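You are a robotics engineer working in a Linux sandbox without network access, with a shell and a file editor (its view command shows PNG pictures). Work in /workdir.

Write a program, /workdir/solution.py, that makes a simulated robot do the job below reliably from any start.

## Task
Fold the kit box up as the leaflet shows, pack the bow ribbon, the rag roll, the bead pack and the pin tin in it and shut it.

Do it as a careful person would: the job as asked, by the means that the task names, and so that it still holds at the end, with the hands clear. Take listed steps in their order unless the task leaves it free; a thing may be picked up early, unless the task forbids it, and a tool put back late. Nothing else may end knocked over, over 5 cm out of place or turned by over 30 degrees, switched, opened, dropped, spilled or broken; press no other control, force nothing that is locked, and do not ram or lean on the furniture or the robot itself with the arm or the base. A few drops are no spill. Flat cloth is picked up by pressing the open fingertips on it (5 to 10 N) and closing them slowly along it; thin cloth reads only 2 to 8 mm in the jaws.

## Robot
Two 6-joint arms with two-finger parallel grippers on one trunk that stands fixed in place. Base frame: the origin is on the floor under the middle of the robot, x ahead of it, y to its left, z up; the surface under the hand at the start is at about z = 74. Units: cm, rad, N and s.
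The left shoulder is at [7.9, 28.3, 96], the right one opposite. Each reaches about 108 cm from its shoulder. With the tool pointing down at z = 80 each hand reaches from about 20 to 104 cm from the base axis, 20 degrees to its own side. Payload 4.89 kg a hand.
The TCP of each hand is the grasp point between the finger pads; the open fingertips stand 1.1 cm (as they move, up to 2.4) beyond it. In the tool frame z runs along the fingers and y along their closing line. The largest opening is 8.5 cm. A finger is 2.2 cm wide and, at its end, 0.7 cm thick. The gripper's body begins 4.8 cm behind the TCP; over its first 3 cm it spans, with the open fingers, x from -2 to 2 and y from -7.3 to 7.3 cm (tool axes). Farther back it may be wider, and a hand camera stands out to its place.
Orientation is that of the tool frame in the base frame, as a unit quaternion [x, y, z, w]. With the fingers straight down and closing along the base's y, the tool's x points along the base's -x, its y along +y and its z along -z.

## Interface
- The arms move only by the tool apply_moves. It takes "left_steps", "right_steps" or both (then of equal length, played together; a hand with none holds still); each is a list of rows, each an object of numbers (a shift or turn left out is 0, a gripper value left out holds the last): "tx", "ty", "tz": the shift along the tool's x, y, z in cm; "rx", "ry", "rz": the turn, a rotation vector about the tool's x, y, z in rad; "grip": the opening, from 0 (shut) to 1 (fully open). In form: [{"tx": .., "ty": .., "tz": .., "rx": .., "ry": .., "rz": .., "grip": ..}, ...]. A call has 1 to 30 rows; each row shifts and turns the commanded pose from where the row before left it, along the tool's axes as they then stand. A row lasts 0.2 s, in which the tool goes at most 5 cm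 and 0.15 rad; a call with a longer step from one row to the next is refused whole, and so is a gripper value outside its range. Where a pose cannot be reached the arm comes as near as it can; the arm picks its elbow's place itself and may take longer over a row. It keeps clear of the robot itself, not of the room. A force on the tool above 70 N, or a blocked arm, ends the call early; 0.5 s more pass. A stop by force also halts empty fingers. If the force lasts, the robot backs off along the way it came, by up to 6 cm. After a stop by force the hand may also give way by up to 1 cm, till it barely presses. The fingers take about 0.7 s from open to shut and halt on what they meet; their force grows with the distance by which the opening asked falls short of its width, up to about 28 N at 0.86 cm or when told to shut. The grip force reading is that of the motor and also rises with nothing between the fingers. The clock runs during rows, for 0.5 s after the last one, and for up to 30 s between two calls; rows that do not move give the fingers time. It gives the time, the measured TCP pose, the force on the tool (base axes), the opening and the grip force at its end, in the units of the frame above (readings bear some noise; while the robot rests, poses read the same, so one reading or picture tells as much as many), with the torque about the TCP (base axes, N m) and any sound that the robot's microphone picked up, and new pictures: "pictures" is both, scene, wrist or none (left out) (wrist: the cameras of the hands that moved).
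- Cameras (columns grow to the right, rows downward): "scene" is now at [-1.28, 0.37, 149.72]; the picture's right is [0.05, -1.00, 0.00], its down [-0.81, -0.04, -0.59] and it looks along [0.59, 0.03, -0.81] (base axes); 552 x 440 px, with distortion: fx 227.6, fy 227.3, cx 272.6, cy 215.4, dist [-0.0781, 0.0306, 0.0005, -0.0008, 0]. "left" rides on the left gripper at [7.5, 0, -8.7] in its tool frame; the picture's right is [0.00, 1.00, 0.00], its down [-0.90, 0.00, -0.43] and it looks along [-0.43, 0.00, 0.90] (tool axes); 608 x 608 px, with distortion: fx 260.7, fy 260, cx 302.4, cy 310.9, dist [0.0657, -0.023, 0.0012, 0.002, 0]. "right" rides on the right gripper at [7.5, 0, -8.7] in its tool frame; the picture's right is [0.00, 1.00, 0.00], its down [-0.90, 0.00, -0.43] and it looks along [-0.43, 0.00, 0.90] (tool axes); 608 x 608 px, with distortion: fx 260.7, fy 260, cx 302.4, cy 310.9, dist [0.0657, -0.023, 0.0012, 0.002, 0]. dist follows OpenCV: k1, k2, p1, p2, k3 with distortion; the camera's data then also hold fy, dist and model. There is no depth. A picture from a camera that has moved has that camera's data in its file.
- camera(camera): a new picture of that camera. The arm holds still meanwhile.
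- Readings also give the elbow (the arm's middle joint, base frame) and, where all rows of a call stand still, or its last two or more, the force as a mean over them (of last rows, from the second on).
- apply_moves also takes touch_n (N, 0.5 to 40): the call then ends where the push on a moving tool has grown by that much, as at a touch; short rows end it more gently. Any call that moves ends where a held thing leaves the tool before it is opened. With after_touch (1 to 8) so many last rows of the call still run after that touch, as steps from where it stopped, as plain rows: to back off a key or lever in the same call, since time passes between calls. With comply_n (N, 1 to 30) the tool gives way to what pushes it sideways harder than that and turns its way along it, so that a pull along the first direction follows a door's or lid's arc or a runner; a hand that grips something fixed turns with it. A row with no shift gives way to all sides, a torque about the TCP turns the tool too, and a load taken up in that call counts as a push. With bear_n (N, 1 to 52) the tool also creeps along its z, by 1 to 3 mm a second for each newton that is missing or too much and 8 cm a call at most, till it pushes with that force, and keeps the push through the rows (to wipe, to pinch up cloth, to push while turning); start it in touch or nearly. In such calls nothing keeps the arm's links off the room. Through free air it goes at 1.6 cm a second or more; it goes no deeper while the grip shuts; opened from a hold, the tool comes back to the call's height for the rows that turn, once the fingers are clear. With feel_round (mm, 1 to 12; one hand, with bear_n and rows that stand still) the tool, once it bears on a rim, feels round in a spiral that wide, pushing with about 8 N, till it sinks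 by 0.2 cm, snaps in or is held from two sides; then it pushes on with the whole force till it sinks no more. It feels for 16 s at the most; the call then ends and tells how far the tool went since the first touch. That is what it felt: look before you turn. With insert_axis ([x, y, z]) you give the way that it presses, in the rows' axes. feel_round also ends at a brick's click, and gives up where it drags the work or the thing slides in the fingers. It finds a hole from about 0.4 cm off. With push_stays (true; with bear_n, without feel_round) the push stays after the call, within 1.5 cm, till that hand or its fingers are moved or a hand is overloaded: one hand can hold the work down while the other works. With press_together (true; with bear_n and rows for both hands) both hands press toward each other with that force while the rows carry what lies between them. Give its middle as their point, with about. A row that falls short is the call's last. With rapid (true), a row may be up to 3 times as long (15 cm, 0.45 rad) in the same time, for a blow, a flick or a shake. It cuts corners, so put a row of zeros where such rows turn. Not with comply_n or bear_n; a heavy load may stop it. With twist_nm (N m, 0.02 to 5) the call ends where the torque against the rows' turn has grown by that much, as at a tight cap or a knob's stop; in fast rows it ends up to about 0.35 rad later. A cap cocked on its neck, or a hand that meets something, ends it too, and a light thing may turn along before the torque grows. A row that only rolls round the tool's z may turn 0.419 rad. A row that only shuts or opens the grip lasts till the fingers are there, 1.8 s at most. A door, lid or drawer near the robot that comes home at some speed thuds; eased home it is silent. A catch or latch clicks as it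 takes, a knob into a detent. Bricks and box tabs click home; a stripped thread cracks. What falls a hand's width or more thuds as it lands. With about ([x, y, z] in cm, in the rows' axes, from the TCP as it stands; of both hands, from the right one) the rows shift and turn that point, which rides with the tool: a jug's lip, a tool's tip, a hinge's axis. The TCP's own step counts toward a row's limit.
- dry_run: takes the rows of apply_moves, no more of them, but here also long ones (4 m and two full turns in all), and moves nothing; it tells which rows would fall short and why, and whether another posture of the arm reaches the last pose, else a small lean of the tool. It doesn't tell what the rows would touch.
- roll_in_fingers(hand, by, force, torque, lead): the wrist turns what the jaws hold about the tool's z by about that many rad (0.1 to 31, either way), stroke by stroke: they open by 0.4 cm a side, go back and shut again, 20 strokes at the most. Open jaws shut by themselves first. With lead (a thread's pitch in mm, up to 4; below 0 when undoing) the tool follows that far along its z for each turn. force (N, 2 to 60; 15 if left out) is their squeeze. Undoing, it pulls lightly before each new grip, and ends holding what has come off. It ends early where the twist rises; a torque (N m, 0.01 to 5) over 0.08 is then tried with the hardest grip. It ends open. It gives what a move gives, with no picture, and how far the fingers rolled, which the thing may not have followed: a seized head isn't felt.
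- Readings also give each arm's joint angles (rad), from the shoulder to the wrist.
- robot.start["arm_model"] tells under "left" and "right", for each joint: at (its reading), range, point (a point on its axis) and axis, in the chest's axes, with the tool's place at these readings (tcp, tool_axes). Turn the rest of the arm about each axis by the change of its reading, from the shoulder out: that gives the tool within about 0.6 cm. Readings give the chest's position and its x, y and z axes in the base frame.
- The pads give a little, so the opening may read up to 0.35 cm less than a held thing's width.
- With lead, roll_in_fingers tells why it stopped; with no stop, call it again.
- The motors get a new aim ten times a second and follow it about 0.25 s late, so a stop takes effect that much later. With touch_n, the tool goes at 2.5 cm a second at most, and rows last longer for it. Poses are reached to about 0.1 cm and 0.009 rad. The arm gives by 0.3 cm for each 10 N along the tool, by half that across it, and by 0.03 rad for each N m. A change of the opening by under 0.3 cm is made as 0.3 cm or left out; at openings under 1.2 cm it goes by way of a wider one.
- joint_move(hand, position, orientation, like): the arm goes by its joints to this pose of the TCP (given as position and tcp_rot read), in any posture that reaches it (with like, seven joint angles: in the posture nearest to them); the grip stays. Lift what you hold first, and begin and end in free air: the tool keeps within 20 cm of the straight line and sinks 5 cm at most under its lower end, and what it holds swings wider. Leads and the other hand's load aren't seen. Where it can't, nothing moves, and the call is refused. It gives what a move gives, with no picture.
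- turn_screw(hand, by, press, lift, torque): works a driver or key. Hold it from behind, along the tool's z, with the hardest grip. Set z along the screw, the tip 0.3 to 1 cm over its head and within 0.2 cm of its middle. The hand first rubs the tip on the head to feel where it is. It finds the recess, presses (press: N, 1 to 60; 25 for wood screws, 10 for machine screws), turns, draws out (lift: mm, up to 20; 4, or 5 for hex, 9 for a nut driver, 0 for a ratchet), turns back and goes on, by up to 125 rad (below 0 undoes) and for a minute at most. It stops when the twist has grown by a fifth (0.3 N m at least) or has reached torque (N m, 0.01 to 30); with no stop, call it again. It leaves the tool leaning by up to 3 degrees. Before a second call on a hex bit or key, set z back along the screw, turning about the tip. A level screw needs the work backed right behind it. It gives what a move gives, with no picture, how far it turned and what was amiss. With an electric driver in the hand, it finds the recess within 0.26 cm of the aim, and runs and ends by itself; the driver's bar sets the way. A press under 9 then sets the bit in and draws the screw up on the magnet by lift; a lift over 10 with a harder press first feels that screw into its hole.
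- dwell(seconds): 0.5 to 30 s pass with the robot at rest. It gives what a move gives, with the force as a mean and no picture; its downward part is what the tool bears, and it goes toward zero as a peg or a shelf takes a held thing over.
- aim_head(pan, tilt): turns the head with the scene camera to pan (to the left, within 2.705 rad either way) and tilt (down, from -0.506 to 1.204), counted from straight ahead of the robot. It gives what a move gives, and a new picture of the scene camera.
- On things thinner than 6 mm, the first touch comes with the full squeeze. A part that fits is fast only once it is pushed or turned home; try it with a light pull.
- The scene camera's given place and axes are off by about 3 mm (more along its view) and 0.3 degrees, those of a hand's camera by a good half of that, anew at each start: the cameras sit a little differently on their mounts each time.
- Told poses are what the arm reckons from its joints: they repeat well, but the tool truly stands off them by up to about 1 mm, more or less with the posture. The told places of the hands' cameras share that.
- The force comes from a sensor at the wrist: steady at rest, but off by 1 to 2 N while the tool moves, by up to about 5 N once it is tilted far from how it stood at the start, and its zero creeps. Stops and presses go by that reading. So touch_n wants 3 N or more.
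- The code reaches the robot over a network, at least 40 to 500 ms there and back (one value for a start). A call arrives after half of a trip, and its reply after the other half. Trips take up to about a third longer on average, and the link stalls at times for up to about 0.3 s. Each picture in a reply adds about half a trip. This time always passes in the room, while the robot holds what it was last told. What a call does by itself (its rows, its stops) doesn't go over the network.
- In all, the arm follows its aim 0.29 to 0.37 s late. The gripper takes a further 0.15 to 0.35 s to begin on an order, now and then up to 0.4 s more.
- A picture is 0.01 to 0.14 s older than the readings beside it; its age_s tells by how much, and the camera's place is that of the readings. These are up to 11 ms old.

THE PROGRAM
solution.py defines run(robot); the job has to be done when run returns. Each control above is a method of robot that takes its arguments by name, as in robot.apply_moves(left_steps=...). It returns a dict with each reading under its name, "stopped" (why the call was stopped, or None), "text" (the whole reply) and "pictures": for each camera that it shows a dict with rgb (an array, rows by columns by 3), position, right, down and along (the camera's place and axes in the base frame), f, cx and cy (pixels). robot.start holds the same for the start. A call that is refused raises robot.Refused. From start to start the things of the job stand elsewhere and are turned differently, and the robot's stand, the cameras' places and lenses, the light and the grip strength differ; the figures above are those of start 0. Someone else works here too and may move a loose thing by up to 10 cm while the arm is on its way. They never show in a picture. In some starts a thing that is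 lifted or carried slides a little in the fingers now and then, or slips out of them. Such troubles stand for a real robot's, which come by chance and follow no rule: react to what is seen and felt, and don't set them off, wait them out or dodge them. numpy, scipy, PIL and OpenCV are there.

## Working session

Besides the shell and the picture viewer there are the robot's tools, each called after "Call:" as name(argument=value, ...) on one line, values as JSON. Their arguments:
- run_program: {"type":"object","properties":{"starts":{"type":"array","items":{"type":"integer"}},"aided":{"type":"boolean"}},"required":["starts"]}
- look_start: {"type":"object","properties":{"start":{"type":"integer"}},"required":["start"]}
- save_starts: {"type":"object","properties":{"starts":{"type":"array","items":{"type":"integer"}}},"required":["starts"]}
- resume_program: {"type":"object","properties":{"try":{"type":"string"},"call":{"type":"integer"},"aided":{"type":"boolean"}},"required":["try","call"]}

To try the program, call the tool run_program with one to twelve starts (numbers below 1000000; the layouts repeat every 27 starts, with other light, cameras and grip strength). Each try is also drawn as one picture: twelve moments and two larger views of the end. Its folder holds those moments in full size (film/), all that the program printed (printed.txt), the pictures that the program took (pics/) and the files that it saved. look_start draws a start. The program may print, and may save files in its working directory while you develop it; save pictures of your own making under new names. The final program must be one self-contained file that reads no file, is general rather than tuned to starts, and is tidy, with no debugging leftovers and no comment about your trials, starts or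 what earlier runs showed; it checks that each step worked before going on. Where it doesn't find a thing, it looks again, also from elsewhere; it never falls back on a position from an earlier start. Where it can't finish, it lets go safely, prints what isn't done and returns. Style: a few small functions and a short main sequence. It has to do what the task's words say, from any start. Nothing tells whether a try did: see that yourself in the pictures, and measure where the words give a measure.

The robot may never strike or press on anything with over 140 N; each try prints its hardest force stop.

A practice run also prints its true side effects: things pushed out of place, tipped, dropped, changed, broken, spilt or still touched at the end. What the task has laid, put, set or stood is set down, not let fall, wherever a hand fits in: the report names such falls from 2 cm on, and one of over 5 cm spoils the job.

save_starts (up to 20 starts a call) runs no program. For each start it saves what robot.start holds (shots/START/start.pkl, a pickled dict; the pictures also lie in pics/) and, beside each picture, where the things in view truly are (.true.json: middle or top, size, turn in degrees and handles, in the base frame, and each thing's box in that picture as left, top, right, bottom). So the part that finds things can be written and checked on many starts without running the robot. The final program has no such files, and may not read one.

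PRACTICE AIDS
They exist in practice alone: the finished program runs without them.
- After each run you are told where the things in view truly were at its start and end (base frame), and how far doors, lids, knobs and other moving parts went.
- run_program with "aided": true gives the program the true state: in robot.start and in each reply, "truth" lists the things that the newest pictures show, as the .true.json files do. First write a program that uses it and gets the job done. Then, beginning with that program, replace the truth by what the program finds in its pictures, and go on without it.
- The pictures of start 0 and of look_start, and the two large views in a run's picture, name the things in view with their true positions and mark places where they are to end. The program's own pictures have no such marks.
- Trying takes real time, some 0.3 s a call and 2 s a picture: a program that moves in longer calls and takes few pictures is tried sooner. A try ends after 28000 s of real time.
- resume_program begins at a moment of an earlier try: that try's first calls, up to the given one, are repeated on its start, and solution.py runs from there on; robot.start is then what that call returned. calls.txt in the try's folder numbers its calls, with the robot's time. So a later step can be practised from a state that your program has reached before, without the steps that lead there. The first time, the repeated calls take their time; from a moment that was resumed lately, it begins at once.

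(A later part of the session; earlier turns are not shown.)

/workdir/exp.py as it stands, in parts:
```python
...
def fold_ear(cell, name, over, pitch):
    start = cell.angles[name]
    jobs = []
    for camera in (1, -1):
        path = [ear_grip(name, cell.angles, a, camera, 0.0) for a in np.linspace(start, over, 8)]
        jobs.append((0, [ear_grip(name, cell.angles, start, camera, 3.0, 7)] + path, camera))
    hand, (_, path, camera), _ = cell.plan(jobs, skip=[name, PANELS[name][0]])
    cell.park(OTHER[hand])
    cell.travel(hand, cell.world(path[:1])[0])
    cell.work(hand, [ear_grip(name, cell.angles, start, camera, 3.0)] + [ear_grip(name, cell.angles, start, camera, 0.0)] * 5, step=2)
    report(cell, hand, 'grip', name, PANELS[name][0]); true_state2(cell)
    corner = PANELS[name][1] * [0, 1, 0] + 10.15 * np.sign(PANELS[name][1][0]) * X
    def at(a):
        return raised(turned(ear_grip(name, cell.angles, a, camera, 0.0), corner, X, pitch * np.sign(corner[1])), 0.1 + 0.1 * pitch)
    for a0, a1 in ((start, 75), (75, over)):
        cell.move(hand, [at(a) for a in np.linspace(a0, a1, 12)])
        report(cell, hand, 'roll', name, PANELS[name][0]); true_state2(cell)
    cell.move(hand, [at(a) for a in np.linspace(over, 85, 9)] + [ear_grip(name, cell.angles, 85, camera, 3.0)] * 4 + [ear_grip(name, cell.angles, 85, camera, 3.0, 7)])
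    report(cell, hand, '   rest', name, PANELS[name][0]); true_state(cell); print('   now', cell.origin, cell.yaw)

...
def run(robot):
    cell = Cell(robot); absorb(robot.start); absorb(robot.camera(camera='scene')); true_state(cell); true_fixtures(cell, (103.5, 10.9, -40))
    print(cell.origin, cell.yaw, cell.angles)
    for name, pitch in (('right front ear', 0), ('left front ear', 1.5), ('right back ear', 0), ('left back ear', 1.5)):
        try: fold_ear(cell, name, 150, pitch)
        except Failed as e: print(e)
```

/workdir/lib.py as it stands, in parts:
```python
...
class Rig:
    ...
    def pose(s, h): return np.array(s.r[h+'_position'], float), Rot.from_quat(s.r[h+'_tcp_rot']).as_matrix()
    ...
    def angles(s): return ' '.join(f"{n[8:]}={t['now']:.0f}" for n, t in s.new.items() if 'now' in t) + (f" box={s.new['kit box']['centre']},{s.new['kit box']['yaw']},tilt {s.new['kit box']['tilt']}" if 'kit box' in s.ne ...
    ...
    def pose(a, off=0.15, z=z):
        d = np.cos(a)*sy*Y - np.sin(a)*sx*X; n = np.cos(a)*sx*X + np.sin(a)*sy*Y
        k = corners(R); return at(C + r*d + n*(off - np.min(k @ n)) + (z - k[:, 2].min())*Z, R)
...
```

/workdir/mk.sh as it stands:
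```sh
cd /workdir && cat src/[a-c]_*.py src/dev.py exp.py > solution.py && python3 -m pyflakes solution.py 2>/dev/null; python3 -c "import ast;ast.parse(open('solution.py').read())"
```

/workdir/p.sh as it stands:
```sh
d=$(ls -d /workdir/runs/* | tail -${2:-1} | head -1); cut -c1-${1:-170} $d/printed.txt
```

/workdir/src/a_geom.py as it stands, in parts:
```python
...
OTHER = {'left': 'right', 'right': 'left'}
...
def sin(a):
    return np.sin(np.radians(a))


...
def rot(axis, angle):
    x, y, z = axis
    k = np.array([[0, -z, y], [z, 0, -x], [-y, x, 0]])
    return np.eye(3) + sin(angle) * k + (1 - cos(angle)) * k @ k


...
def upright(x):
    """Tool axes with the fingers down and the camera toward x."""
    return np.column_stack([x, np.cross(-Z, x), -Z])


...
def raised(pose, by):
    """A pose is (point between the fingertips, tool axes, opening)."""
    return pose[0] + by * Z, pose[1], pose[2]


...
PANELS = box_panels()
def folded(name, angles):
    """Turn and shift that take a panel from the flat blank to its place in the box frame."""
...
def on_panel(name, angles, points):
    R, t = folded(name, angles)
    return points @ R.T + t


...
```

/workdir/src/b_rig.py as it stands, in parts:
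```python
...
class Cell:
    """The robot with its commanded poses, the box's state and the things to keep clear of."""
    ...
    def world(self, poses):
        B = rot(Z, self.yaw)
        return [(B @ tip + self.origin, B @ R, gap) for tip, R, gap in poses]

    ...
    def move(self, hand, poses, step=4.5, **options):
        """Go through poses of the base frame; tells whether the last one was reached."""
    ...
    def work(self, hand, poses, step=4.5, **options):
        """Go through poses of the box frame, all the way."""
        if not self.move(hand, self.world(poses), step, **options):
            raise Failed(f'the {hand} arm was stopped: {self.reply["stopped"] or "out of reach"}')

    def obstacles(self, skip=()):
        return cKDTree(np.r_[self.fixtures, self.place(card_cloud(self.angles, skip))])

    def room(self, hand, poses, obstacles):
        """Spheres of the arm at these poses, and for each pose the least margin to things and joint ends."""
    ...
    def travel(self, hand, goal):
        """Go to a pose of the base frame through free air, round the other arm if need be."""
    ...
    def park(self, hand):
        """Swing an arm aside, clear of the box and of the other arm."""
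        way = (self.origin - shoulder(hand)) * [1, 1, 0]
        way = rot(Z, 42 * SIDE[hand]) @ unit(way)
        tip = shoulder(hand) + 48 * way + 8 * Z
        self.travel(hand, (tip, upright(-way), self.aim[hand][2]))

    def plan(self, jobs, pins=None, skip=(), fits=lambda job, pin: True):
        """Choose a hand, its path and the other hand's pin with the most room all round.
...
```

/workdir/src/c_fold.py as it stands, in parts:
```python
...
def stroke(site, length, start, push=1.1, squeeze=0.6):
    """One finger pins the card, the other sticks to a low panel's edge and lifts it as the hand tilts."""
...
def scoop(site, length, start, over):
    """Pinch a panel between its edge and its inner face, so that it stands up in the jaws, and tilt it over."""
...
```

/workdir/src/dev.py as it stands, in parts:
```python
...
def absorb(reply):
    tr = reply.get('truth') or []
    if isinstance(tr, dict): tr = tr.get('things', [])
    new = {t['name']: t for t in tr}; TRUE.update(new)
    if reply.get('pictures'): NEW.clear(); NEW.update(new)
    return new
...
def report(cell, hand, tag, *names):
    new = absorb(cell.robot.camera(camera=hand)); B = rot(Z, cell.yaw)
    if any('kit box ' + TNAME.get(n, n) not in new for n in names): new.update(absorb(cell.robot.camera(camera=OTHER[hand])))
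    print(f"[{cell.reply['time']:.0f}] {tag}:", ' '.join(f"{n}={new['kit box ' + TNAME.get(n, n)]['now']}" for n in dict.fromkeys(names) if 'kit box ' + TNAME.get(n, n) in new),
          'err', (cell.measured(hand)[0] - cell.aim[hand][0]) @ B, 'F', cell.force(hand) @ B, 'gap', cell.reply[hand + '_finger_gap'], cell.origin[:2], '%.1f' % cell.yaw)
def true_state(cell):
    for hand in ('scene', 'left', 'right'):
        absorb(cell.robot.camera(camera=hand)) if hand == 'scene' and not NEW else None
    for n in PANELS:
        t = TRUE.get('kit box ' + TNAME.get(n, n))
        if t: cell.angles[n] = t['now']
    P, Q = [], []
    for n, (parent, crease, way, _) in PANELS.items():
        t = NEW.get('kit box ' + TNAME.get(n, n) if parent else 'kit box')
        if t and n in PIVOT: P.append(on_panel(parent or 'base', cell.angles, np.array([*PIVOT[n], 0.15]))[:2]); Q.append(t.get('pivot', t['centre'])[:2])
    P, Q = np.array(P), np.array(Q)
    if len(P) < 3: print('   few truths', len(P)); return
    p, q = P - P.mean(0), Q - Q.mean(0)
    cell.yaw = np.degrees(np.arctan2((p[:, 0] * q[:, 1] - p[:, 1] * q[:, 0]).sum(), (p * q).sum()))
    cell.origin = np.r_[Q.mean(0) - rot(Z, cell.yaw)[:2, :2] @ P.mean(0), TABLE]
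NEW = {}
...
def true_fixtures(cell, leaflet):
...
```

Call:
resume_program(try="031_start14", call=125, aided=true)

```text
start 14: the program ran to its end; ended at 336 s after 13 calls; force stops 3, the hardest at 79 N; side effects: kit on the floor; kit lid is still touched; picture: runs/032_start14/film.png
truly, at the start (base frame, cm): kit box middle [69.3, -9.6, 74.1], turned -134.0 degrees; bow ribbon middle [44.9, 9.8, 76.1], turned -54.0 degrees; kit box inside top [69.4, -9.7, 74.3], turned -134.0 degrees; rag roll middle [51.8, 14.8, 76.2], turned -54.0 degrees; bead pack middle [58.5, 19.6, 76.1], turned -54.0 degrees; pin tin middle [65.2, 24.4, 76.0], turned -54.0 degrees; kit box right front ear middle [52.0, -10.7, 74.1], turned to -0.0 degrees (shut 90.0, open 0.0); kit box right side middle [60.4, -18.8, 74.1], turned to -0.0 degrees (shut 90.0, open 0.0); kit box front wall middle [60.8, -1.4, 74.1], turned to -0.0 degrees (shut 90.0, open 0.0); kit box wall top middle [58.6, 0.7, 74.1], turned to -0.0 degrees (shut 90.0, open 0.0); kit box right back ear middle [68.9, -26.9, 74.1], turned to 0.0 degrees (shut 90.0, open 0.0); goods board middle [55.1, 17.1, 74.4], turned -54.0 degrees; kit box inner wall middle [56.5, 2.7, 74.1], turned to -0.0 degrees (shut 90.0, open 0.0); kit box back wall middle [77.8, -17.8, 74.1], turned to -0.0 degrees (shut 90.0, open 0.0); kit box left front ear middle [69.7, 7.8, 74.1], turned to -0.0 degrees (shut 90.0, open 0.0); kit box left side middle [78.2, -0.3, 74.1], turned to 0.0 degrees (shut 90.0, open 0.0)
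truly, at the end (base frame, cm): kit box middle [42.1, 3.9, 5.2], turned 112.0 degrees; kit box inside top [42.0, 3.8, 5.4], turned 112.0 degrees; cross panel middle [66.1, 24.4, 46.3], turned -45.0 degrees
truly, parts that move: kit box right front ear turns from 90 (shut) to 0 (open) degrees: -0 at the start, -122.4 to 0.2 on the way, -114.4 at the end; kit box right side turns from 90 (shut) to 0 (open) degrees: -0 at the start, -0 to 139.6 on the way, 34.6 at the end; kit box front wall turns from 90 (shut) to 0 (open) degrees: -0 at the start, -0 to 1.1 on the way, 0.6 at the end; kit box wall top turns from 90 (shut) to 0 (open) degrees: -0 at the start, -0 to 4.5 on the way, 4.5 at the end; kit box right back ear turns from 90 (shut) to 0 (open) degrees: 0 at the start, -6 to 0.2 on the way, -0.8 at the end; kit box inner wall turns from 90 (shut) to 0 (open) degrees: -0 at the start, -0 to 0.3 on the way, 0.3 at the end; kit box back wall turns from 90 (shut) to 0 (open) degrees: -0 at the start, -3.4 to 0.1 on the way, -2.1 at the end; kit box left front ear turns from 90 (shut) to 0 (open) degrees: -0 at the start, -4.9 to 0.1 on the way, -0.9 at the end
5 {'base': 0.0, 'front': 0.0, 'top': 0.0, 'inner': -0.0, 'back': 0.0, 'lid': 0.0, 'flap': 0.0, 'left side': 74.6, 'left wing': 0.0, 'left front ear': 0.0, 'left back ear': -0.9, 'right side': 75.6, 'right wing': 90.8, 'right front ear': -1.0, 'right back ear': -1.0}
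   plan left room 5.7
[324] grip: right front ear=-0.9 right side=75.5 err [-0.01 -0.1  -0.05] F [0.14 0.14 0.3 ] gap 0.29 [67.44 -8.95] -134.4
      at [67.44 -8.94] -134.4 T [0.01, 0.01, 0.02] [0.11, 0.1, 0.0]
   ! left stops so far: 1, the hardest at 70 N | stopped in row 4 (left hand): the force on the tool passed its limit at 70 N (the readings are from after the stop); the commanded pose is now the measured one
[326] roll: right front ear=-122.4 right side=69.0 err [-0.   -0.   -0.01] F [ 0.36  0.35 -0.6 ] gap 0.29 [67.44 -8.95] -134.4
      at [ 49.15 -23.72] 115.1 T [0.13, -0.07, -0.02] [0.07, 0.06, 0.02]
   ! left the left forearm leant on something, up to 68 N | stops so far: 2, the hardest at 70 N | stopped in row 7 (left hand): the arm was blocked (forearm on something outside); the commanded pose is now the measured one
[329] roll: right front ear=-114.5 right side=34.6 err [-0.   -0.   -0.01] F [-0.28  0.57 -0.6 ] gap 0.29 [67.44 -8.95] -134.4
      at [ 44.24 -22.56] 141.5 T [0.16, 0.1, 0.01] [0.13, 0.03, 0.0]
   ! left the left forearm leant on something, up to 61 N | hardest press of base, trunk or arm so far: 60 N | stops so far: 3, the hardest at 70 N | stopped in row 2 (left hand): the arm was blocked (forearm on something outside); the commanded pose is now the measured one
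[331]    rest: right front ear=-114.4 right side=34.6 err [-0.01 -0.01 -0.07] F [-0.07 -0.07  0.  ] gap 0.29 [67.44 -8.95] -134.4
   now [ 44.41 -22.93  74.  ] 141.5316096041865
   plan right room 5.6
   ! left the left forearm leant on something, up to 11 N | heard: thud, thud | hardest press of base, trunk or arm so far: 60 N | stops so far: 4, the hardest at 79 N | stopped in row 6 (left hand): the force on the tool passed its limit at 79 N (the readings are from after the stop); the commanded pose is n
the left arm was stopped on its way
   plan right room -0.6
no way to place the hands
   plan right room 5.6
   ! left hardest press of base, trunk or arm so far: 60 N | stops so far: 5, the hardest at 79 N | stopped in row 3 (left hand): the force on the tool passed its limit at 70 N (the readings are from after the stop); the commanded pose is now the measured one
the left arm was stopped on its way
```

```bash
cd /workdir; python3 - <<'E'
s=open('exp.py').read()
s=s.replace("cell.move(hand, [at(a) for a in np.linspace(a0, a1, 12)])","cell.work(hand, [at(a) for a in np.linspace(a0, a1, 12)])")
s=s.replace("cell.move(hand, [at(a) for a in np.linspace(over, 85, 9)]","cell.work(hand, [at(a) for a in np.linspace(over, 85, 9)]")
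s=s.replace("true_state(cell); true_fixtures","cell.angles.update({'flap':94,'left wing':91,'right wing':91}); true_state(cell); true_fixtures")
open('exp.py','w').write(s)
s=open('src/dev.py').read()
print(s.count('for n in PANELS:'))
E
sh mk.sh
```

```text
1
```

Call:
resume_program(try="031_start14", call=125, aided=true)

```text
start 14: the program ran to its end; ended at 387 s after 31 calls; force stops 0; side effects: none; picture: runs/033_start14/film.png
truly, at the start (base frame, cm): kit box middle [69.3, -9.6, 74.1], turned -134.0 degrees; bow ribbon middle [44.9, 9.8, 76.1], turned -54.0 degrees; kit box inside top [69.4, -9.7, 74.3], turned -134.0 degrees; rag roll middle [51.8, 14.8, 76.2], turned -54.0 degrees; bead pack middle [58.5, 19.6, 76.1], turned -54.0 degrees; pin tin middle [65.2, 24.4, 76.0], turned -54.0 degrees; kit box right front ear middle [52.0, -10.7, 74.1], turned to -0.0 degrees (shut 90.0, open 0.0); kit box right side middle [60.4, -18.8, 74.1], turned to -0.0 degrees (shut 90.0, open 0.0); kit box front wall middle [60.8, -1.4, 74.1], turned to -0.0 degrees (shut 90.0, open 0.0); kit box wall top middle [58.6, 0.7, 74.1], turned to -0.0 degrees (shut 90.0, open 0.0); kit box right back ear middle [68.9, -26.9, 74.1], turned to 0.0 degrees (shut 90.0, open 0.0); goods board middle [55.1, 17.1, 74.4], turned -54.0 degrees; kit box inner wall middle [56.5, 2.7, 74.1], turned to -0.0 degrees (shut 90.0, open 0.0); kit box back wall middle [77.8, -17.8, 74.1], turned to -0.0 degrees (shut 90.0, open 0.0); kit box left front ear middle [69.7, 7.8, 74.1], turned to -0.0 degrees (shut 90.0, open 0.0); kit box left side middle [78.2, -0.3, 74.1], turned to 0.0 degrees (shut 90.0, open 0.0)
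truly, at the end (base frame, cm): kit box middle [66.7, -9.6, 74.2], turned -133.0 degrees; bow ribbon middle [44.9, 9.8, 76.1], turned -54.0 degrees; kit box inside top [66.8, -9.7, 74.3], turned -133.0 degrees; rag roll middle [51.8, 14.8, 76.2], turned -54.0 degrees; bead pack middle [58.5, 19.6, 76.1], turned -54.0 degrees; pin tin middle [65.2, 24.4, 76.0], turned -54.0 degrees; kit box right back ear middle [68.0, -21.9, 77.5], turned to 78.8 degrees (shut 90.0, open 0.0); kit box right side middle [59.2, -17.4, 76.7], turned to 74.8 degrees (shut 90.0, open 0.0); kit box back wall middle [75.3, -17.7, 74.2], turned to -0.1 degrees (shut 90.0, open 0.0); kit box right lid wing middle [77.1, -32.8, 76.2], turned to 90.7 degrees (shut 90.0, open 0.0); kit box lid middle [83.5, -25.5, 74.1], turned to 0.1 degrees (shut 90.0, open 0.0); kit box right front ear middle [54.3, -9.0, 77.5], turned to 78.5 degrees (shut 90.0, open 0.0); kit box left back ear middle [82.7, -9.7, 76.7], turned to -0.9 degrees (shut 90.0, open 0.0); kit box left side middle [74.2, -1.7, 76.7], turned to 74.3 degrees (shut 90.0, open 0.0); kit box left lid wing middle [90.4, -18.7, 76.2], turned to 90.7 degrees (shut 90.0, open 0.0); kit box lid flap middle [89.7, -31.3, 76.4], turned to 93.3 degrees (shut 90.0, open 0.0)
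truly, parts that move: kit box right front ear turns from 90 (shut) to 0 (open) degrees: -0 at the start, -1 to 146.5 on the way, 78.5 at the end; kit box right side turns from 90 (shut) to 0 (open) degrees: -0 at the start, -0 to 75.6 on the way, 74.8 at the end; kit box front wall turns from 90 (shut) to 0 (open) degrees: -0 at the start, -0 to 0.6 on the way, 0.6 at the end; kit box wall top turns from 90 (shut) to 0 (open) degrees: -0 at the start, -0 to -0 on the way, 0 at the end; kit box right back ear turns from 90 (shut) to 0 (open) degrees: 0 at the start, -1.2 to 145.7 on the way, 78.8 at the end; kit box inner wall turns from 90 (shut) to 0 (open) degrees: -0 at the start, -0 to -0 on the way, -0 at the end; kit box back wall turns from 90 (shut) to 0 (open) degrees: -0 at the start, -0.8 to 1 on the way, -0.1 at the end; kit box left front ear turns from 90 (shut) to 0 (open) degrees: -0 at the start, -0.9 to 149.4 on the way, 80.4 at the end
ft back ear': -0.9, 'right side': 75.6, 'right wing': 90.8, 'right front ear': -1.0, 'right back ear': -1.0}
   plan left room 5.7
[324] grip: right front ear=-1.0 right side=75.5 err [-0.03 -0.04 -0.06] F [-0.   -0.28  0.7 ] gap 0.29 [67.45 -8.95] -134.4
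      at [67.49 -8.92] -134.4 T [-0.06, 0.0, 0.0] [0.05, 0.1, -0.01]
[328] roll: right front ear=71.9 right side=75.1 err [-0.06 -0.05  0.  ] F [-0.15 -0.42 -0.1 ] gap 0.29 [67.45 -8.95] -134.4
      at [67.53 -9.59] -137.4 T [-0.06, -0.02, 0.01] [0.09, 0.08, -0.02]
[332] roll: right front ear=146.4 right side=75.6 err [-0.05 -0.02  0.02] F [-0.86 -0.7  -0.1 ] gap 0.29 [67.45 -8.95] -134.4
      at [67.52 -9.75] -137.9 T [-0.14, 0.02, 0.02] [0.06, 0.07, -0.01]
[337]    rest: right front ear=78.8 right side=75.1 err [ 0.02 -0.07  0.03] F [-0.07  0.35 -0.8 ] gap 2.99 [67.45 -8.95] -134.4
   now [67.49 -9.7  74.  ] -137.74954096360736
   plan left room 5.6
[347] grip: left front ear=-0.8 left side=74.5 err [ 0.03 -0.09 -0.05] F [-0.38 -0.87 -1.4 ] gap 0.33 [67.49 -9.7 ] -137.7
      at [67.49 -9.71] -137.8 T [-0.11, -0.02, 0.05] [0.05, 0.09, 0.01]
[351] roll: left front ear=74.9 left side=74.7 err [ 0.01 -0.1  -0.03] F [-0.3  -1.22 -1.5 ] gap 0.29 [67.49 -9.7 ] -137.7
      at [67.64 -9.65] -137.5 T [-0.21, -0.07, 0.03] [0.07, 0.05, 0.0]
[355] roll: left front ear=149.4 left side=75.0 err [ 0.02 -0.05  0.02] F [ 0.45 -0.54 -0.6 ] gap 0.29 [67.49 -9.7 ] -137.7
      at [67.62 -9.61] -137.2 T [-0.22, -0.19, 0.06] [0.06, 0.08, 0.0]
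[360]    rest: left front ear=80.7 left side=74.3 err [-0.06 -0.12  0.04] F [ 0.23 -0.34 -1.3 ] gap 2.99 [67.49 -9.7 ] -137.7
   now [67.62 -9.64 74.  ] -137.31742316118678
   plan right room 3.9
[373] grip: right back ear=-1.1 right side=74.9 err [-0.08  0.05  0.01] F [-0.37  0.48  0.4 ] gap 0.33 [67.62 -9.64] -137.3
      at [67.68 -9.6 ] -137.3 T [-0.01, -0.02, 0.0] [0.08, 0.11, 0.0]
[377] roll: right back ear=71.0 right side=74.7 err [-0.05  0.12  0.12] F [-0.25  0.91 -0.1 ] gap 0.29 [67.62 -9.64] -137.3
      at [66.81 -9.59] -133.7 T [0.0, 0.0, 0.0] [0.12, 0.06, -0.03]
[381] roll: right back ear=145.7 right side=75.4 err [-0.14 -0.02  0.1 ] F [-0.79  0.32  1.  ] gap 0.29 [67.62 -9.64] -137.3
      at [66.67 -9.5 ] -133.2 T [0.02, 0.06, 0.0] [0.15, 0.27, -0.01]
[386]    rest: right back ear=78.8 right side=74.8 err [-0.02  0.08  0.05] F [-0.8  0.6 -0.1] gap 2.99 [67.62 -9.64] -137.3
   now [66.72 -9.57 74.  ] -133.47903911655192
   plan right room -2.0
no way to place the hands
```

```bash
cd /workdir; sh p.sh 200
```

```text
[67.45 -8.95 74.  ] -134.4353262342298 {'base': 0.0, 'front': 0.0, 'top': 0.0, 'inner': -0.0, 'back': 0.0, 'lid': -0.0, 'flap': 94, 'left side': 74.6, 'left wing': 90.8, 'left front ear': -0.9, 'left 
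   plan left room 5.7
[324] grip: right front ear=-1.0 right side=75.5 err [-0.03 -0.04 -0.06] F [-0.   -0.28  0.7 ] gap 0.29 [67.45 -8.95] -134.4
      at [67.49 -8.92] -134.4 T [-0.06, 0.0, 0.0] [0.05, 0.1, -0.01]
[328] roll: right front ear=71.9 right side=75.1 err [-0.06 -0.05  0.  ] F [-0.15 -0.42 -0.1 ] gap 0.29 [67.45 -8.95] -134.4
      at [67.53 -9.59] -137.4 T [-0.06, -0.02, 0.01] [0.09, 0.08, -0.02]
[332] roll: right front ear=146.4 right side=75.6 err [-0.05 -0.02  0.02] F [-0.86 -0.7  -0.1 ] gap 0.29 [67.45 -8.95] -134.4
      at [67.52 -9.75] -137.9 T [-0.14, 0.02, 0.02] [0.06, 0.07, -0.01]
[337]    rest: right front ear=78.8 right side=75.1 err [ 0.02 -0.07  0.03] F [-0.07  0.35 -0.8 ] gap 2.99 [67.45 -8.95] -134.4
   now [67.49 -9.7  74.  ] -137.74954096360736
   plan left room 5.6
[347] grip: left front ear=-0.8 left side=74.5 err [ 0.03 -0.09 -0.05] F [-0.38 -0.87 -1.4 ] gap 0.33 [67.49 -9.7 ] -137.7
      at [67.49 -9.71] -137.8 T [-0.11, -0.02, 0.05] [0.05, 0.09, 0.01]
[351] roll: left front ear=74.9 left side=74.7 err [ 0.01 -0.1  -0.03] F [-0.3  -1.22 -1.5 ] gap 0.29 [67.49 -9.7 ] -137.7
      at [67.64 -9.65] -137.5 T [-0.21, -0.07, 0.03] [0.07, 0.05, 0.0]
[355] roll: left front ear=149.4 left side=75.0 err [ 0.02 -0.05  0.02] F [ 0.45 -0.54 -0.6 ] gap 0.29 [67.49 -9.7 ] -137.7
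      at [67.62 -9.61] -137.2 T [-0.22, -0.19, 0.06] [0.06, 0.08, 0.0]
[360]    rest: left front ear=80.7 left side=74.3 err [-0.06 -0.12  0.04] F [ 0.23 -0.34 -1.3 ] gap 2.99 [67.49 -9.7 ] -137.7
   now [67.62 -9.64 74.  ] -137.31742316118678
   plan right room 3.9
[373] grip: right back ear=-1.1 right side=74.9 err [-0.08  0.05  0.01] F [-0.37  0.48  0.4 ] gap 0.33 [67.62 -9.64] -137.3
      at [67.68 -9.6 ] -137.3 T [-0.01, -0.02, 0.0] [0.08, 0.11, 0.0]
[377] roll: right back ear=71.0 right side=74.7 err [-0.05  0.12  0.12] F [-0.25  0.91 -0.1 ] gap 0.29 [67.62 -9.64] -137.3
      at [66.81 -9.59] -133.7 T [0.0, 0.0, 0.0] [0.12, 0.06, -0.03]
[381] roll: right back ear=145.7 right side=75.4 err [-0.14 -0.02  0.1 ] F [-0.79  0.32  1.  ] gap 0.29 [67.62 -9.64] -137.3
      at [66.67 -9.5 ] -133.2 T [0.02, 0.06, 0.0] [0.15, 0.27, -0.01]
[386]    rest: right back ear=78.8 right side=74.8 err [-0.02  0.08  0.05] F [-0.8  0.6 -0.1] gap 2.99 [67.62 -9.64] -137.3
   now [66.72 -9.57 74.  ] -133.47903911655192
   plan right room -2.0
no way to place the hands
```

```bash
cd /workdir; cp exp.py exp_ear.py; cat > exp.py <<'E'
LEAD, SINK, TILT, EDGE = 0.4, 0.5, 150, 1.7
def turned(pose, point, axis, angle):
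    R = rot(axis, angle)
    return point + R @ (pose[0] - point), R @ pose[1], pose[2]
F3 = ('front', 'top', 'inner')
def prefold(cell, hand='left', camera=1):
    u = -Y; length = 5.55
    site = np.array([0, -14.8, 0.15]), u, upright(camera * X)
    cell.travel(hand, cell.world([raised(stroke(site, length, 0)[0], 8)])[0])
    for _ in range(6):
        start = max(cell.angles['top'] + cell.angles['inner'], 0)
        if length * sin(start) < EDGE:
            first, *poses = stroke(site, length, start)
            cell.work(hand, [raised(first, 3), raised(first, 0.5), raised(first, -1.1)], step=2)
            cell.move(hand, cell.world(poses))
            report(cell, hand, 'stroke', *F3)
            cell.move(hand, cell.world([raised(poses[-1], 1.1)[:2] + (8.5,)] * 3 + [raised(first, 7)]))
        elif start < 55:
            (first, *poses), tilts = scoop(site, length, start, TILT)
            cell.work(hand, [raised(first, 5), raised(first, 1.0), first], step=2)
            cell.move(hand, cell.world(poses))
            report(cell, hand, 'scooped f %.1f' % cell.reply[hand + '_finger_force'], *F3)
            cell.move(hand, cell.world(tilts))
            report(cell, hand, 'tilted', *F3)
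            cell.move(hand, cell.world(tilts[::-2] + [tilts[0]] + [tilts[0][:2] + (4.0,)] * 3 + [raised(tilts[0], 7)[:2] + (4.0,)]))
        else: return
        report(cell, hand, '     rest', *F3); true_state(cell)

def tip_over(cell, hand, name, camera, y=0.0, lean=45, over=99):
    _, crease, way, _ = PANELS[name]
    R, t = folded(name, cell.angles)
    x = camera * Y
    grip = R @ (crease + 2.8 * way + y * Y) + t, R @ np.column_stack([x, np.cross(-way, x), -way]), 0.0
    normal = R @ Z
    axis = normal * np.sign(normal[0])
    grip = turned(grip, grip[0] - 1.2 * grip[1][:, 2], axis, -lean)
    op = grip[:2] + (3.0,)
    up = (op[0] + 6 * R @ way,) + op[1:]
    path = [raised(turned(grip, np.array([0, -9.16, 0.15]), X, a), 0.05) for a in np.linspace(0, over, 26)]
    print('room', cell.room(hand, cell.world(path), cKDTree(cell.fixtures))[1])
    cell.travel(hand, cell.world([up])[0])
    cell.work(hand, [op] + [grip] * 5, step=2)
    for a, b in ((0, 9), (9, 18), (18, 26)):
        cell.work(hand, path[a:b]); report(cell, hand, 'tip', *F3, name); print('    ', NEW.get('kit box'), cell.reply[hand + '_wrist_torque'])
    cell.robot.camera(camera='scene')
    cell.work(hand, path[::-1] + [grip] + [op] * 4 + [up])
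    report(cell, hand, '   rest', *F3, name); absorb(cell.robot.camera(camera='scene')); true_state(cell); print(cell.origin, cell.yaw)

def run(robot):
    cell = Cell(robot); absorb(robot.start); absorb(robot.camera(camera='scene')); cell.angles.update({'flap':94,'left wing':91,'right wing':91,'left front ear':80,'right front ear':79}); true_state(cell); true_fixtures(cell, (103.5, 10.9, -40))
    cell.park('right')
    prefold(cell)
    cell.park('left')
    tip_over(cell, 'right', 'right side', -1)
E
sh mk.sh; tail -3 runs/033*/calls.txt
```

```text
154 381.4 s camera
155 385.8 s apply_moves
156 386.2 s camera
```

Call:
resume_program(try="033_start14", call=156, aided=true)

```text
start 14: the program ran to its end; ended at 496 s after 47 calls; force stops 0; side effects: none; picture: runs/034_start14/film.png
truly, at the start (base frame, cm): kit box middle [69.3, -9.6, 74.1], turned -134.0 degrees; bow ribbon middle [44.9, 9.8, 76.1], turned -54.0 degrees; kit box inside top [69.4, -9.7, 74.3], turned -134.0 degrees; rag roll middle [51.8, 14.8, 76.2], turned -54.0 degrees; bead pack middle [58.5, 19.6, 76.1], turned -54.0 degrees; pin tin middle [65.2, 24.4, 76.0], turned -54.0 degrees; kit box right front ear middle [52.0, -10.7, 74.1], turned to -0.0 degrees (shut 90.0, open 0.0); kit box right side middle [60.4, -18.8, 74.1], turned to -0.0 degrees (shut 90.0, open 0.0); kit box front wall middle [60.8, -1.4, 74.1], turned to -0.0 degrees (shut 90.0, open 0.0); kit box wall top middle [58.6, 0.7, 74.1], turned to -0.0 degrees (shut 90.0, open 0.0); kit box right back ear middle [68.9, -26.9, 74.1], turned to 0.0 degrees (shut 90.0, open 0.0); goods board middle [55.1, 17.1, 74.4], turned -54.0 degrees; kit box inner wall middle [56.5, 2.7, 74.1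], turned to -0.0 degrees (shut 90.0, open 0.0); kit box back wall middle [77.8, -17.8, 74.1], turned to -0.0 degrees (shut 90.0, open 0.0); kit box left front ear middle [69.7, 7.8, 74.1], turned to -0.0 degrees (shut 90.0, open 0.0); kit box left side middle [78.2, -0.3, 74.1], turned to 0.0 degrees (shut 90.0, open 0.0)
truly, at the end (base frame, cm): kit box middle [67.7, -10.6, 74.1], turned -132.0 degrees; bow ribbon middle [44.9, 9.8, 76.1], turned -54.0 degrees; kit box inside top [67.8, -10.7, 74.3], turned -132.0 degrees; rag roll middle [51.8, 14.8, 76.2], turned -54.0 degrees; bead pack middle [58.5, 19.6, 76.1], turned -54.0 degrees; pin tin middle [65.2, 24.4, 76.0], turned -54.0 degrees; kit box right side middle [60.4, -18.7, 76.7], turned to 74.3 degrees (shut 90.0, open 0.0); kit box right back ear middle [69.2, -22.9, 77.5], turned to 78.3 degrees (shut 90.0, open 0.0); kit box right front ear middle [55.3, -10.3, 77.5], turned to 77.7 degrees (shut 90.0, open 0.0); kit box front wall middle [59.6, -3.2, 76.1], turned to 46.5 degrees (shut 90.0, open 0.0); kit box wall top middle [58.0, -1.8, 78.3], turned to 1.2 degrees (shut 90.0, open 0.0); kit box back wall middle [76.5, -18.6, 74.2], turned to 0.0 degrees (shut 90.0, open 0.0); kit box inner wall middle [56.6, -0.5, 80.5], turned to 1.2 degrees (shut 90.0, open 0.0); kit box left front ear middle [66.3, 1.7, 77.5], turned to 79.5 degrees (shut 90.0, open 0.0); kit box left side middle [75.1, -2.5, 76.7], turned to 72.7 degrees (shut 90.0, open 0.0); kit box left back ear middle [83.8, -10.4, 76.7], turned to -0.8 degrees (shut 90.0, open 0.0)
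truly, parts that move: kit box right front ear turns from 90 (shut) to 0 (open) degrees: -0 at the start, -1 to 146.5 on the way, 77.7 at the end; kit box right side turns from 90 (shut) to 0 (open) degrees: -0 at the start, -0 to 76.7 on the way, 74.3 at the end; kit box front wall turns from 90 (shut) to 0 (open) degrees: -0 at the start, -0.1 to 92.3 on the way, 46.5 at the end; kit box wall top turns from 90 (shut) to 0 (open) degrees: -0 at the start, -0 to 14.1 on the way, 1.2 at the end; kit box right back ear turns from 90 (shut) to 0 (open) degrees: 0 at the start, -1.2 to 145.7 on the way, 78.3 at the end; kit box inner wall turns from 90 (shut) to 0 (open) degrees: -0 at the start, -0.1 to 13.8 on the way, 1.2 at the end; kit box back wall turns from 90 (shut) to 0 (open) degrees: -0 at the start, -2.6 to 1 on the way, 0 at the end; kit box left front ear turns from 90 (shut) to 0 (open) degrees: -0 at the start, -0.9 to 149.4 on the way, 79.5 at the end
rr [-0.05 -0.05 -0.05] F [ 0.07 -0.07 -0.7 ] gap 8.51 [66.72 -9.57] -133.5
[414] stroke: front=-0.1 top=13.7 inner=13.8 err [-0.02  0.23  0.86] F [ 1.02 -4.97 19.3 ] gap 7.24 [66.84 -9.76] -133.7
[417]      rest: front=0.0 top=0.1 inner=-0.0 err [-0.06 -0.   -0.  ] F [-0.08 -0.35 -1.1 ] gap 8.51 [66.84 -9.76] -133.7
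[425] stroke: front=-0.1 top=14.0 inner=13.7 err [-0.02  0.23  0.86] F [ 0.91 -3.14 16.9 ] gap 7.24 [66.98 -9.91] -133.6
[428]      rest: front=-0.0 top=0.1 inner=-0.0 err [-0.02 -0.03  0.06] F [-0.13  0.29 -1.2 ] gap 8.51 [66.98 -9.91] -133.6
[436] stroke: front=-0.0 top=10.7 inner=10.5 err [0.01 0.16 0.74] F [ 0.45 -7.3  14.9 ] gap 7.24 [ 67.09 -10.07] -133.6
[439]      rest: front=-0.0 top=0.0 inner=0.0 err [-0.05 -0.    0.04] F [-0.36 -0.34 -0.8 ] gap 8.51 [ 67.09 -10.07] -133.6
[446] stroke: front=-0.1 top=14.1 inner=13.6 err [0.02 0.29 0.82] F [ 0.86 -2.5  16.7 ] gap 7.19 [ 67.63 -10.53] -133.6
[449]      rest: front=0.0 top=0.1 inner=-0.0 err [-0.02  0.05  0.14] F [-0.28  0.01 -0.9 ] gap 8.51 [ 67.63 -10.53] -133.6
[457] stroke: front=-0.1 top=14.0 inner=13.7 err [0.   0.28 0.86] F [ 0.71 -5.25 17.  ] gap 7.19 [ 67.8  -10.71] -133.5
[460]      rest: front=-0.0 top=0.0 inner=-0.0 err [0.   0.09 0.06] F [-0.28  0.15 -1.3 ] gap 8.47 [ 67.8  -10.71] -133.5
room [ 4.81  5.61  6.38  7.12  7.81  8.46  9.06  9.62 10.12 10.57 10.96 11.29 11.56 11.77 11.92 12.01 12.03 11.99 11.88 11.71 11.48 11.19 10.09  8.9   7.65  6.36]
[477] tip: front=21.5 top=3.8 inner=2.3 right side=74.6 err [-0.01 -0.04  0.27] F [-0.94  2.14  1.6 ] gap 0.33 [ 67.99 -10.86] -133.6
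     {'name': 'kit box', 'centre': [66.9, -9.8, 79.0], 'size': [20.3, 18.3, 0.3], 'yaw': -133.0, 'tilt': 28, 'foot_top_z': [74.6, 83.4]} [0.39, 0.38, -0.06]
[480] tip: front=56.8 top=2.8 inner=1.5 right side=75.8 err [-0.01 -0.06  0.31] F [0.25 1.62 2.3 ] gap 0.33 [ 67.99 -10.86] -133.6
     {'name': 'kit box', 'centre': [63.8, -6.8, 82.5], 'size': [20.3, 18.3, 0.3], 'yaw': -132.0, 'tilt': 61, 'foot_top_z': [74.5, 90.6]} [0.37, 0.02, -0.07]
[484] tip: front=92.3 top=1.2 inner=1.3 right side=76.7 err [-0.04 -0.09  0.44] F [2.3 1.5 4.6] gap 0.33 [ 67.99 -10.86] -133.6
     {'name': 'kit box', 'centre': [60.2, -3.4, 83.3], 'size': [20.3, 18.3, 0.3], 'yaw': -132.0, 'tilt': 93, 'foot_top_z': [74.2, 92.5]} [0.45, -0.28, 0.16]
[494]    rest: front=46.5 top=1.2 inner=1.2 right side=74.3 err [ 0.12 -0.1   0.14] F [-1.    2.36 -1.  ] gap 2.99 [ 67.99 -10.86] -133.6
[ 67.71 -10.6   74.  ] -132.28094424048749
```

```bash
cd /workdir; sh p.sh 230
```

```text
   ! left stopped in row 17 (left hand): the held thing left the tool; the commanded pose is now the measured one
[403] stroke: front=-0.0 top=0.2 inner=-0.1 err [0.   0.02 0.07] F [-0.16 -0.84  2.3 ] gap 7.13 [66.72 -9.57] -133.5
[406]      rest: front=-0.0 top=0.1 inner=-0.1 err [-0.05 -0.05 -0.05] F [ 0.07 -0.07 -0.7 ] gap 8.51 [66.72 -9.57] -133.5
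[414] stroke: front=-0.1 top=13.7 inner=13.8 err [-0.02  0.23  0.86] F [ 1.02 -4.97 19.3 ] gap 7.24 [66.84 -9.76] -133.7
[417]      rest: front=0.0 top=0.1 inner=-0.0 err [-0.06 -0.   -0.  ] F [-0.08 -0.35 -1.1 ] gap 8.51 [66.84 -9.76] -133.7
[425] stroke: front=-0.1 top=14.0 inner=13.7 err [-0.02  0.23  0.86] F [ 0.91 -3.14 16.9 ] gap 7.24 [66.98 -9.91] -133.6
[428]      rest: front=-0.0 top=0.1 inner=-0.0 err [-0.02 -0.03  0.06] F [-0.13  0.29 -1.2 ] gap 8.51 [66.98 -9.91] -133.6
[436] stroke: front=-0.0 top=10.7 inner=10.5 err [0.01 0.16 0.74] F [ 0.45 -7.3  14.9 ] gap 7.24 [ 67.09 -10.07] -133.6
[439]      rest: front=-0.0 top=0.0 inner=0.0 err [-0.05 -0.    0.04] F [-0.36 -0.34 -0.8 ] gap 8.51 [ 67.09 -10.07] -133.6
[446] stroke: front=-0.1 top=14.1 inner=13.6 err [0.02 0.29 0.82] F [ 0.86 -2.5  16.7 ] gap 7.19 [ 67.63 -10.53] -133.6
[449]      rest: front=0.0 top=0.1 inner=-0.0 err [-0.02  0.05  0.14] F [-0.28  0.01 -0.9 ] gap 8.51 [ 67.63 -10.53] -133.6
[457] stroke: front=-0.1 top=14.0 inner=13.7 err [0.   0.28 0.86] F [ 0.71 -5.25 17.  ] gap 7.19 [ 67.8  -10.71] -133.5
[460]      rest: front=-0.0 top=0.0 inner=-0.0 err [0.   0.09 0.06] F [-0.28  0.15 -1.3 ] gap 8.47 [ 67.8  -10.71] -133.5
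room [ 4.81  5.61  6.38  7.12  7.81  8.46  9.06  9.62 10.12 10.57 10.96 11.29 11.56 11.77 11.92 12.01 12.03 11.99 11.88 11.71 11.48 11.19 10.09  8.9   7.65  6.36]
[477] tip: front=21.5 top=3.8 inner=2.3 right side=74.6 err [-0.01 -0.04  0.27] F [-0.94  2.14  1.6 ] gap 0.33 [ 67.99 -10.86] -133.6
     {'name': 'kit box', 'centre': [66.9, -9.8, 79.0], 'size': [20.3, 18.3, 0.3], 'yaw': -133.0, 'tilt': 28, 'foot_top_z': [74.6, 83.4]} [0.39, 0.38, -0.06]
[480] tip: front=56.8 top=2.8 inner=1.5 right side=75.8 err [-0.01 -0.06  0.31] F [0.25 1.62 2.3 ] gap 0.33 [ 67.99 -10.86] -133.6
     {'name': 'kit box', 'centre': [63.8, -6.8, 82.5], 'size': [20.3, 18.3, 0.3], 'yaw': -132.0, 'tilt': 61, 'foot_top_z': [74.5, 90.6]} [0.37, 0.02, -0.07]
[484] tip: front=92.3 top=1.2 inner=1.3 right side=76.7 err [-0.04 -0.09  0.44] F [2.3 1.5 4.6] gap 0.33 [ 67.99 -10.86] -133.6
     {'name': 'kit box', 'centre': [60.2, -3.4, 83.3], 'size': [20.3, 18.3, 0.3], 'yaw': -132.0, 'tilt': 93, 'foot_top_z': [74.2, 92.5]} [0.45, -0.28, 0.16]
[494]    rest: front=46.5 top=1.2 inner=1.2 right side=74.3 err [ 0.12 -0.1   0.14] F [-1.    2.36 -1.  ] gap 2.99 [ 67.99 -10.86] -133.6
[ 67.71 -10.6   74.  ] -132.28094424048749
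```

```bash
cd /workdir; cp exp.py exp_tip.py; cat > exp.py <<'E'
F3 = ('front', 'top', 'inner')
def roll(front, rel): return {'front': front, 'top': rel / 2, 'inner': rel / 2}
def inner_grip(angles, camera, gap, back=0.0):
    R, t = folded('inner', angles)
    x = camera * X
    return R @ np.array([0, -17.9 - back, 0.15]) + t, R @ np.column_stack([x, np.cross(Y, x), Y]), gap

def curl(cell, hand, camera, low=38, top=152):
    f0, r0 = cell.angles['front'], cell.angles['top'] + cell.angles['inner']
    cell.travel(hand, cell.world([inner_grip(roll(f0, r0), camera, 3, 6)])[0])
    cell.work(hand, [inner_grip(roll(f0, r0), camera, 3)] + [inner_grip(roll(f0, r0), camera, 0)] * 5, step=2)
    path = [inner_grip(roll(f, p - f), camera, 0) for f, p in zip(np.linspace(f0, low, 20), np.linspace(f0 + r0, top, 20))]
    print(cell.room(hand, cell.world(path), cell.obstacles(F3))[1])
    cell.work(hand, path); report(cell, hand, 'curled', *F3, 'left front ear', 'right front ear')
    end = roll(46, 54)
    cell.work(hand, [inner_grip(roll(f, p - f), camera, 0) for f, p in zip(np.linspace(low, 46, 8), np.linspace(top, 100, 8))] + [inner_grip(end, camera, 3.5)] * 4 + [inner_grip(end, camera, 3.5, 6)])
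    report(cell, hand, '  rest', *F3); true_state(cell)

def wrap(cell, hand, camera):
    f0, r0 = cell.angles['front'], cell.angles['top'] + cell.angles['inner']
    keys = [f0 + r0, 172, 200, 230, 270]
    def at(psi, squeeze=0.0):
        f = np.interp(psi, keys, [f0, 76, 86, 90, 90]); angles = roll(f, psi - f)
        if psi < 175:
            p = on_panel('inner', angles, np.array([0, -20.35, 0.15 - 0.15 * np.interp(psi, [90, 150], [0, 1])])) - 0.5 * Y
        else:
            p = on_panel('inner', angles, np.array([0, -np.interp(psi, [175, 225, 270], [19.85, 19.85, 19.0]), 0.0]))
        p = p - np.interp(psi, [175, 250, 270], [0.15, 0.15, 0]) * Z
        outer = on_panel('front', angles, np.array([0, -14.46, 0.0]))[1] - np.interp(psi, [170, 215], [1.2, 0.0])
        gap = min(8.4, p[1] - outer)
        return p - gap / 2 * Y, upright(camera * X), max(gap - squeeze, 0)
    first = at(keys[0])
    cell.travel(hand, cell.world([raised(first, 4)])[0])
    cell.work(hand, [raised(first, 0.6), first], step=1.5); report(cell, hand, 'touch', *F3)
    marks = [keys[0], 135, 172, 200, 230, 255, 270]
    for a, b in zip(marks, marks[1:]):
        cell.move(hand, cell.world([at(p) for p in np.linspace(a, b, 12)])); report(cell, hand, 'wrap %d' % b, *F3, 'left front ear', 'left side'); true_state2(cell)
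    cell.move(hand, cell.world([at(270, 2)] * 5)); report(cell, hand, 'pinch', *F3, 'left front ear', 'left side')
    op = at(270)[:2] + (3.5,)
    cell.move(hand, cell.world([op] * 4 + [raised(op, 9)])); report(cell, hand, '  rest', *F3, 'left front ear', 'right front ear', 'left side', 'right side')

def true_state2(cell):
    import copy
    c = copy.copy(cell); c.angles = dict(cell.angles); true_state(c); print('      slid', ((c.origin - cell.origin) @ rot(Z, cell.yaw))[:2], '%.1f' % (c.yaw - cell.yaw))

def run(robot):
    cell = Cell(robot); absorb(robot.start); absorb(robot.camera(camera='scene')); cell.angles.update({'flap':94,'left wing':91,'right wing':91,'left front ear':80,'right front ear':79}); true_state(cell); true_fixtures(cell, (103.5, 10.9, -40))
    cell.park('right')
    curl(cell, 'left', 1)
    wrap(cell, 'left', 1)
E
sh mk.sh; tail -1 runs/034*/calls.txt
```

```text
203 495.4 s camera
```

Call:
resume_program(try="034_start14", call=203, aided=true)

```text
start 14: the program crashed; ended at 515 s after 5 calls; force stops 0; side effects: kit inner is still touched; picture: runs/035_start14/film.png
truly, at the start (base frame, cm): kit box middle [69.3, -9.6, 74.1], turned -134.0 degrees; bow ribbon middle [44.9, 9.8, 76.1], turned -54.0 degrees; kit box inside top [69.4, -9.7, 74.3], turned -134.0 degrees; rag roll middle [51.8, 14.8, 76.2], turned -54.0 degrees; bead pack middle [58.5, 19.6, 76.1], turned -54.0 degrees; pin tin middle [65.2, 24.4, 76.0], turned -54.0 degrees; kit box right front ear middle [52.0, -10.7, 74.1], turned to -0.0 degrees (shut 90.0, open 0.0); kit box right side middle [60.4, -18.8, 74.1], turned to -0.0 degrees (shut 90.0, open 0.0); kit box front wall middle [60.8, -1.4, 74.1], turned to -0.0 degrees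 (shut 90.0, open 0.0); kit box wall top middle [58.6, 0.7, 74.1], turned to -0.0 degrees (shut 90.0, open 0.0); kit box right back ear middle [68.9, -26.9, 74.1], turned to 0.0 degrees (shut 90.0, open 0.0); goods board middle [55.1, 17.1, 74.4], turned -54.0 degrees; kit box inner wall middle [56.5, 2.7, 74.1], turned to -0.0 degrees (shut 90.0, open 0.0); kit box back wall middle [77.8, -17.8, 74.1], turned to -0.0 degrees (shut 90.0, open 0.0); kit box left front ear middle [69.7, 7.8, 74.1], turned to -0.0 degrees (shut 90.0, open 0.0); kit box left side middle [78.2, -0.3, 74.1], turned to 0.0 degrees (shut 90.0, open 0.0)
truly, at the end (base frame, cm): kit box middle [67.7, -10.6, 74.2], turned -133.0 degrees; bow ribbon middle [44.9, 9.8, 76.1], turned -54.0 degrees; kit box inside top [67.8, -10.8, 74.3], turned -133.0 degrees; rag roll middle [51.8, 14.8, 76.2], turned -54.0 degrees; bead pack middle [58.5, 19.6, 76.1], turned -54.0 degrees; pin tin middle [65.2, 24.4, 76.0], turned -54.0 degrees; kit box inner wall middle [59.2, -2.8, 80.2], turned to 80.6 degrees (shut 90.0, open 0.0); kit box wall top middle [58.0, -1.7, 78.1], turned to 12.2 degrees (shut 90.0, open 0.0); kit box front wall middle [59.5, -3.1, 76.0], turned to 43.3 degrees (shut 90.0, open 0.0); kit box right front ear middle [55.3, -10.2, 77.5], turned to 77.5 degrees (shut 90.0, open 0.0); kit box left front ear middle [66.4, 1.7, 77.5], turned to 79.3 degrees (shut 90.0, open 0.0); kit box right side middle [60.3, -18.6, 76.7], turned to 74.3 degrees (shut 90.0, open 0.0); kit box left side middle [75.1, -2.6, 76.7], turned to 72.7 degrees (shut 90.0, open 0.0); kit box right back ear middle [69.1, -23.0, 77.5], turned to 78.0 degrees (shut 90.0, open 0.0); kit box back wall middle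 [76.4, -18.7, 74.2], turned to -0.0 degrees (shut 90.0, open 0.0); goods board middle [55.1, 17.1, 74.4], turned -54.0 degrees
truly, parts that move: kit box right front ear turns from 90 (shut) to 0 (open) degrees: -0 at the start, -0 to 99.2 on the way, 77.5 at the end; kit box right side turns from 90 (shut) to 0 (open) degrees: -0 at the start, -0 to 76.7 on the way, 74.3 at the end; kit box front wall turns from 90 (shut) to 0 (open) degrees: -0 at the start, -0.1 to 92.3 on the way, 43.3 at the end; kit box wall top turns from 90 (shut) to 0 (open) degrees: -0 at the start, -0 to 14.1 on the way, 12.2 at the end; kit box right back ear turns from 90 (shut) to 0 (open) degrees: 0 at the start, 0 to 78.8 on the way, 78 at the end; kit box inner wall turns from 90 (shut) to 0 (open) degrees: -0 at the start, -0.1 to 80.6 on the way, 80.6 at the end; kit box back wall turns from 90 (shut) to 0 (open) degrees: -0 at the start, -2.6 to -0 on the way, -0 at the end; kit box left front ear turns from 90 (shut) to 0 (open) degrees: -0 at the start, -0 to 96.9 on the way, 79.3 at the end
[ 5.72  6.9   8.07  7.91  7.74  7.57  7.39  7.22  7.05  6.88  6.69  6.46  6.24  6.05  4.78  2.15 -0.37 -2.77 -5.04 -7.17]
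   ! left left hand out of reach, approached as far as the arm can: row 18 (row 18: joint 3 at its end (1 is at the shoulder); short by 0.5 cm and 0.07 rad)
Traceback (most recent call last):
  File "solution.py", line 557, in run
    curl(cell, 'left', 1)
    ~~~~^^^^^^^^^^^^^^^^^
  File "solution.py", line 522, in curl
    cell.work(hand, path); report(cell, hand, 'curled', *F3, 'left front ear', 'right front ear')
    ~~~~~~~~~^^^^^^^^^^^^
  File "solution.py", line 269, in work
    raise Failed(f'the {hand} arm was stopped: {self.reply["stopped"] or "out of reach"}')
<run_path>.Failed: the left arm was stopped: out of reach
```

```bash
cd /workdir; sh p.sh 230
```

```text
[ 5.72  6.9   8.07  7.91  7.74  7.57  7.39  7.22  7.05  6.88  6.69  6.46  6.24  6.05  4.78  2.15 -0.37 -2.77 -5.04 -7.17]
   ! left left hand out of reach, approached as far as the arm can: row 18 (row 18: joint 3 at its end (1 is at the shoulder); short by 0.5 cm and 0.07 rad)
Traceback (most recent call last):
  File "solution.py", line 557, in run
    curl(cell, 'left', 1)
    ~~~~^^^^^^^^^^^^^^^^^
  File "solution.py", line 522, in curl
    cell.work(hand, path); report(cell, hand, 'curled', *F3, 'left front ear', 'right front ear')
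    ~~~~~~~~~^^^^^^^^^^^^
  File "solution.py", line 269, in work
    raise Failed(f'the {hand} arm was stopped: {self.reply["stopped"] or "out of reach"}')
<run_path>.Failed: the left arm was stopped: out of reach
```

```bash
cd /workdir; python3 - <<'E'
s=open('exp.py').read()
s=s.replace("""    cell.park('right')
    curl(cell, 'left', 1)
    wrap(cell, 'left', 1)""","""    jobs = [(0, [inner_grip(roll(40, p - 40), c, 0) for p in np.linspace(46, 152, 8)], c) for c in (1, -1)]
    hand, (_, _, camera), _ = cell.plan(jobs, skip=F3)
    cell.park(OTHER[hand])
    curl(cell, hand, camera)
    wrap(cell, hand, camera)""")
s=s.replace("cell.work(hand, path); report(cell, hand, 'curled', *F3, 'left front ear', 'right front ear')","""for a in range(0, 20, 4):
        cell.work(hand, path[a:a + 4]); report(cell, hand, 'curled', *F3, 'left front ear', 'right front ear'); print(cell.reply[hand + '_wrist_torque'])""")
open('exp.py','w').write(s)
E
sh mk.sh
```

```text
(no output)
```

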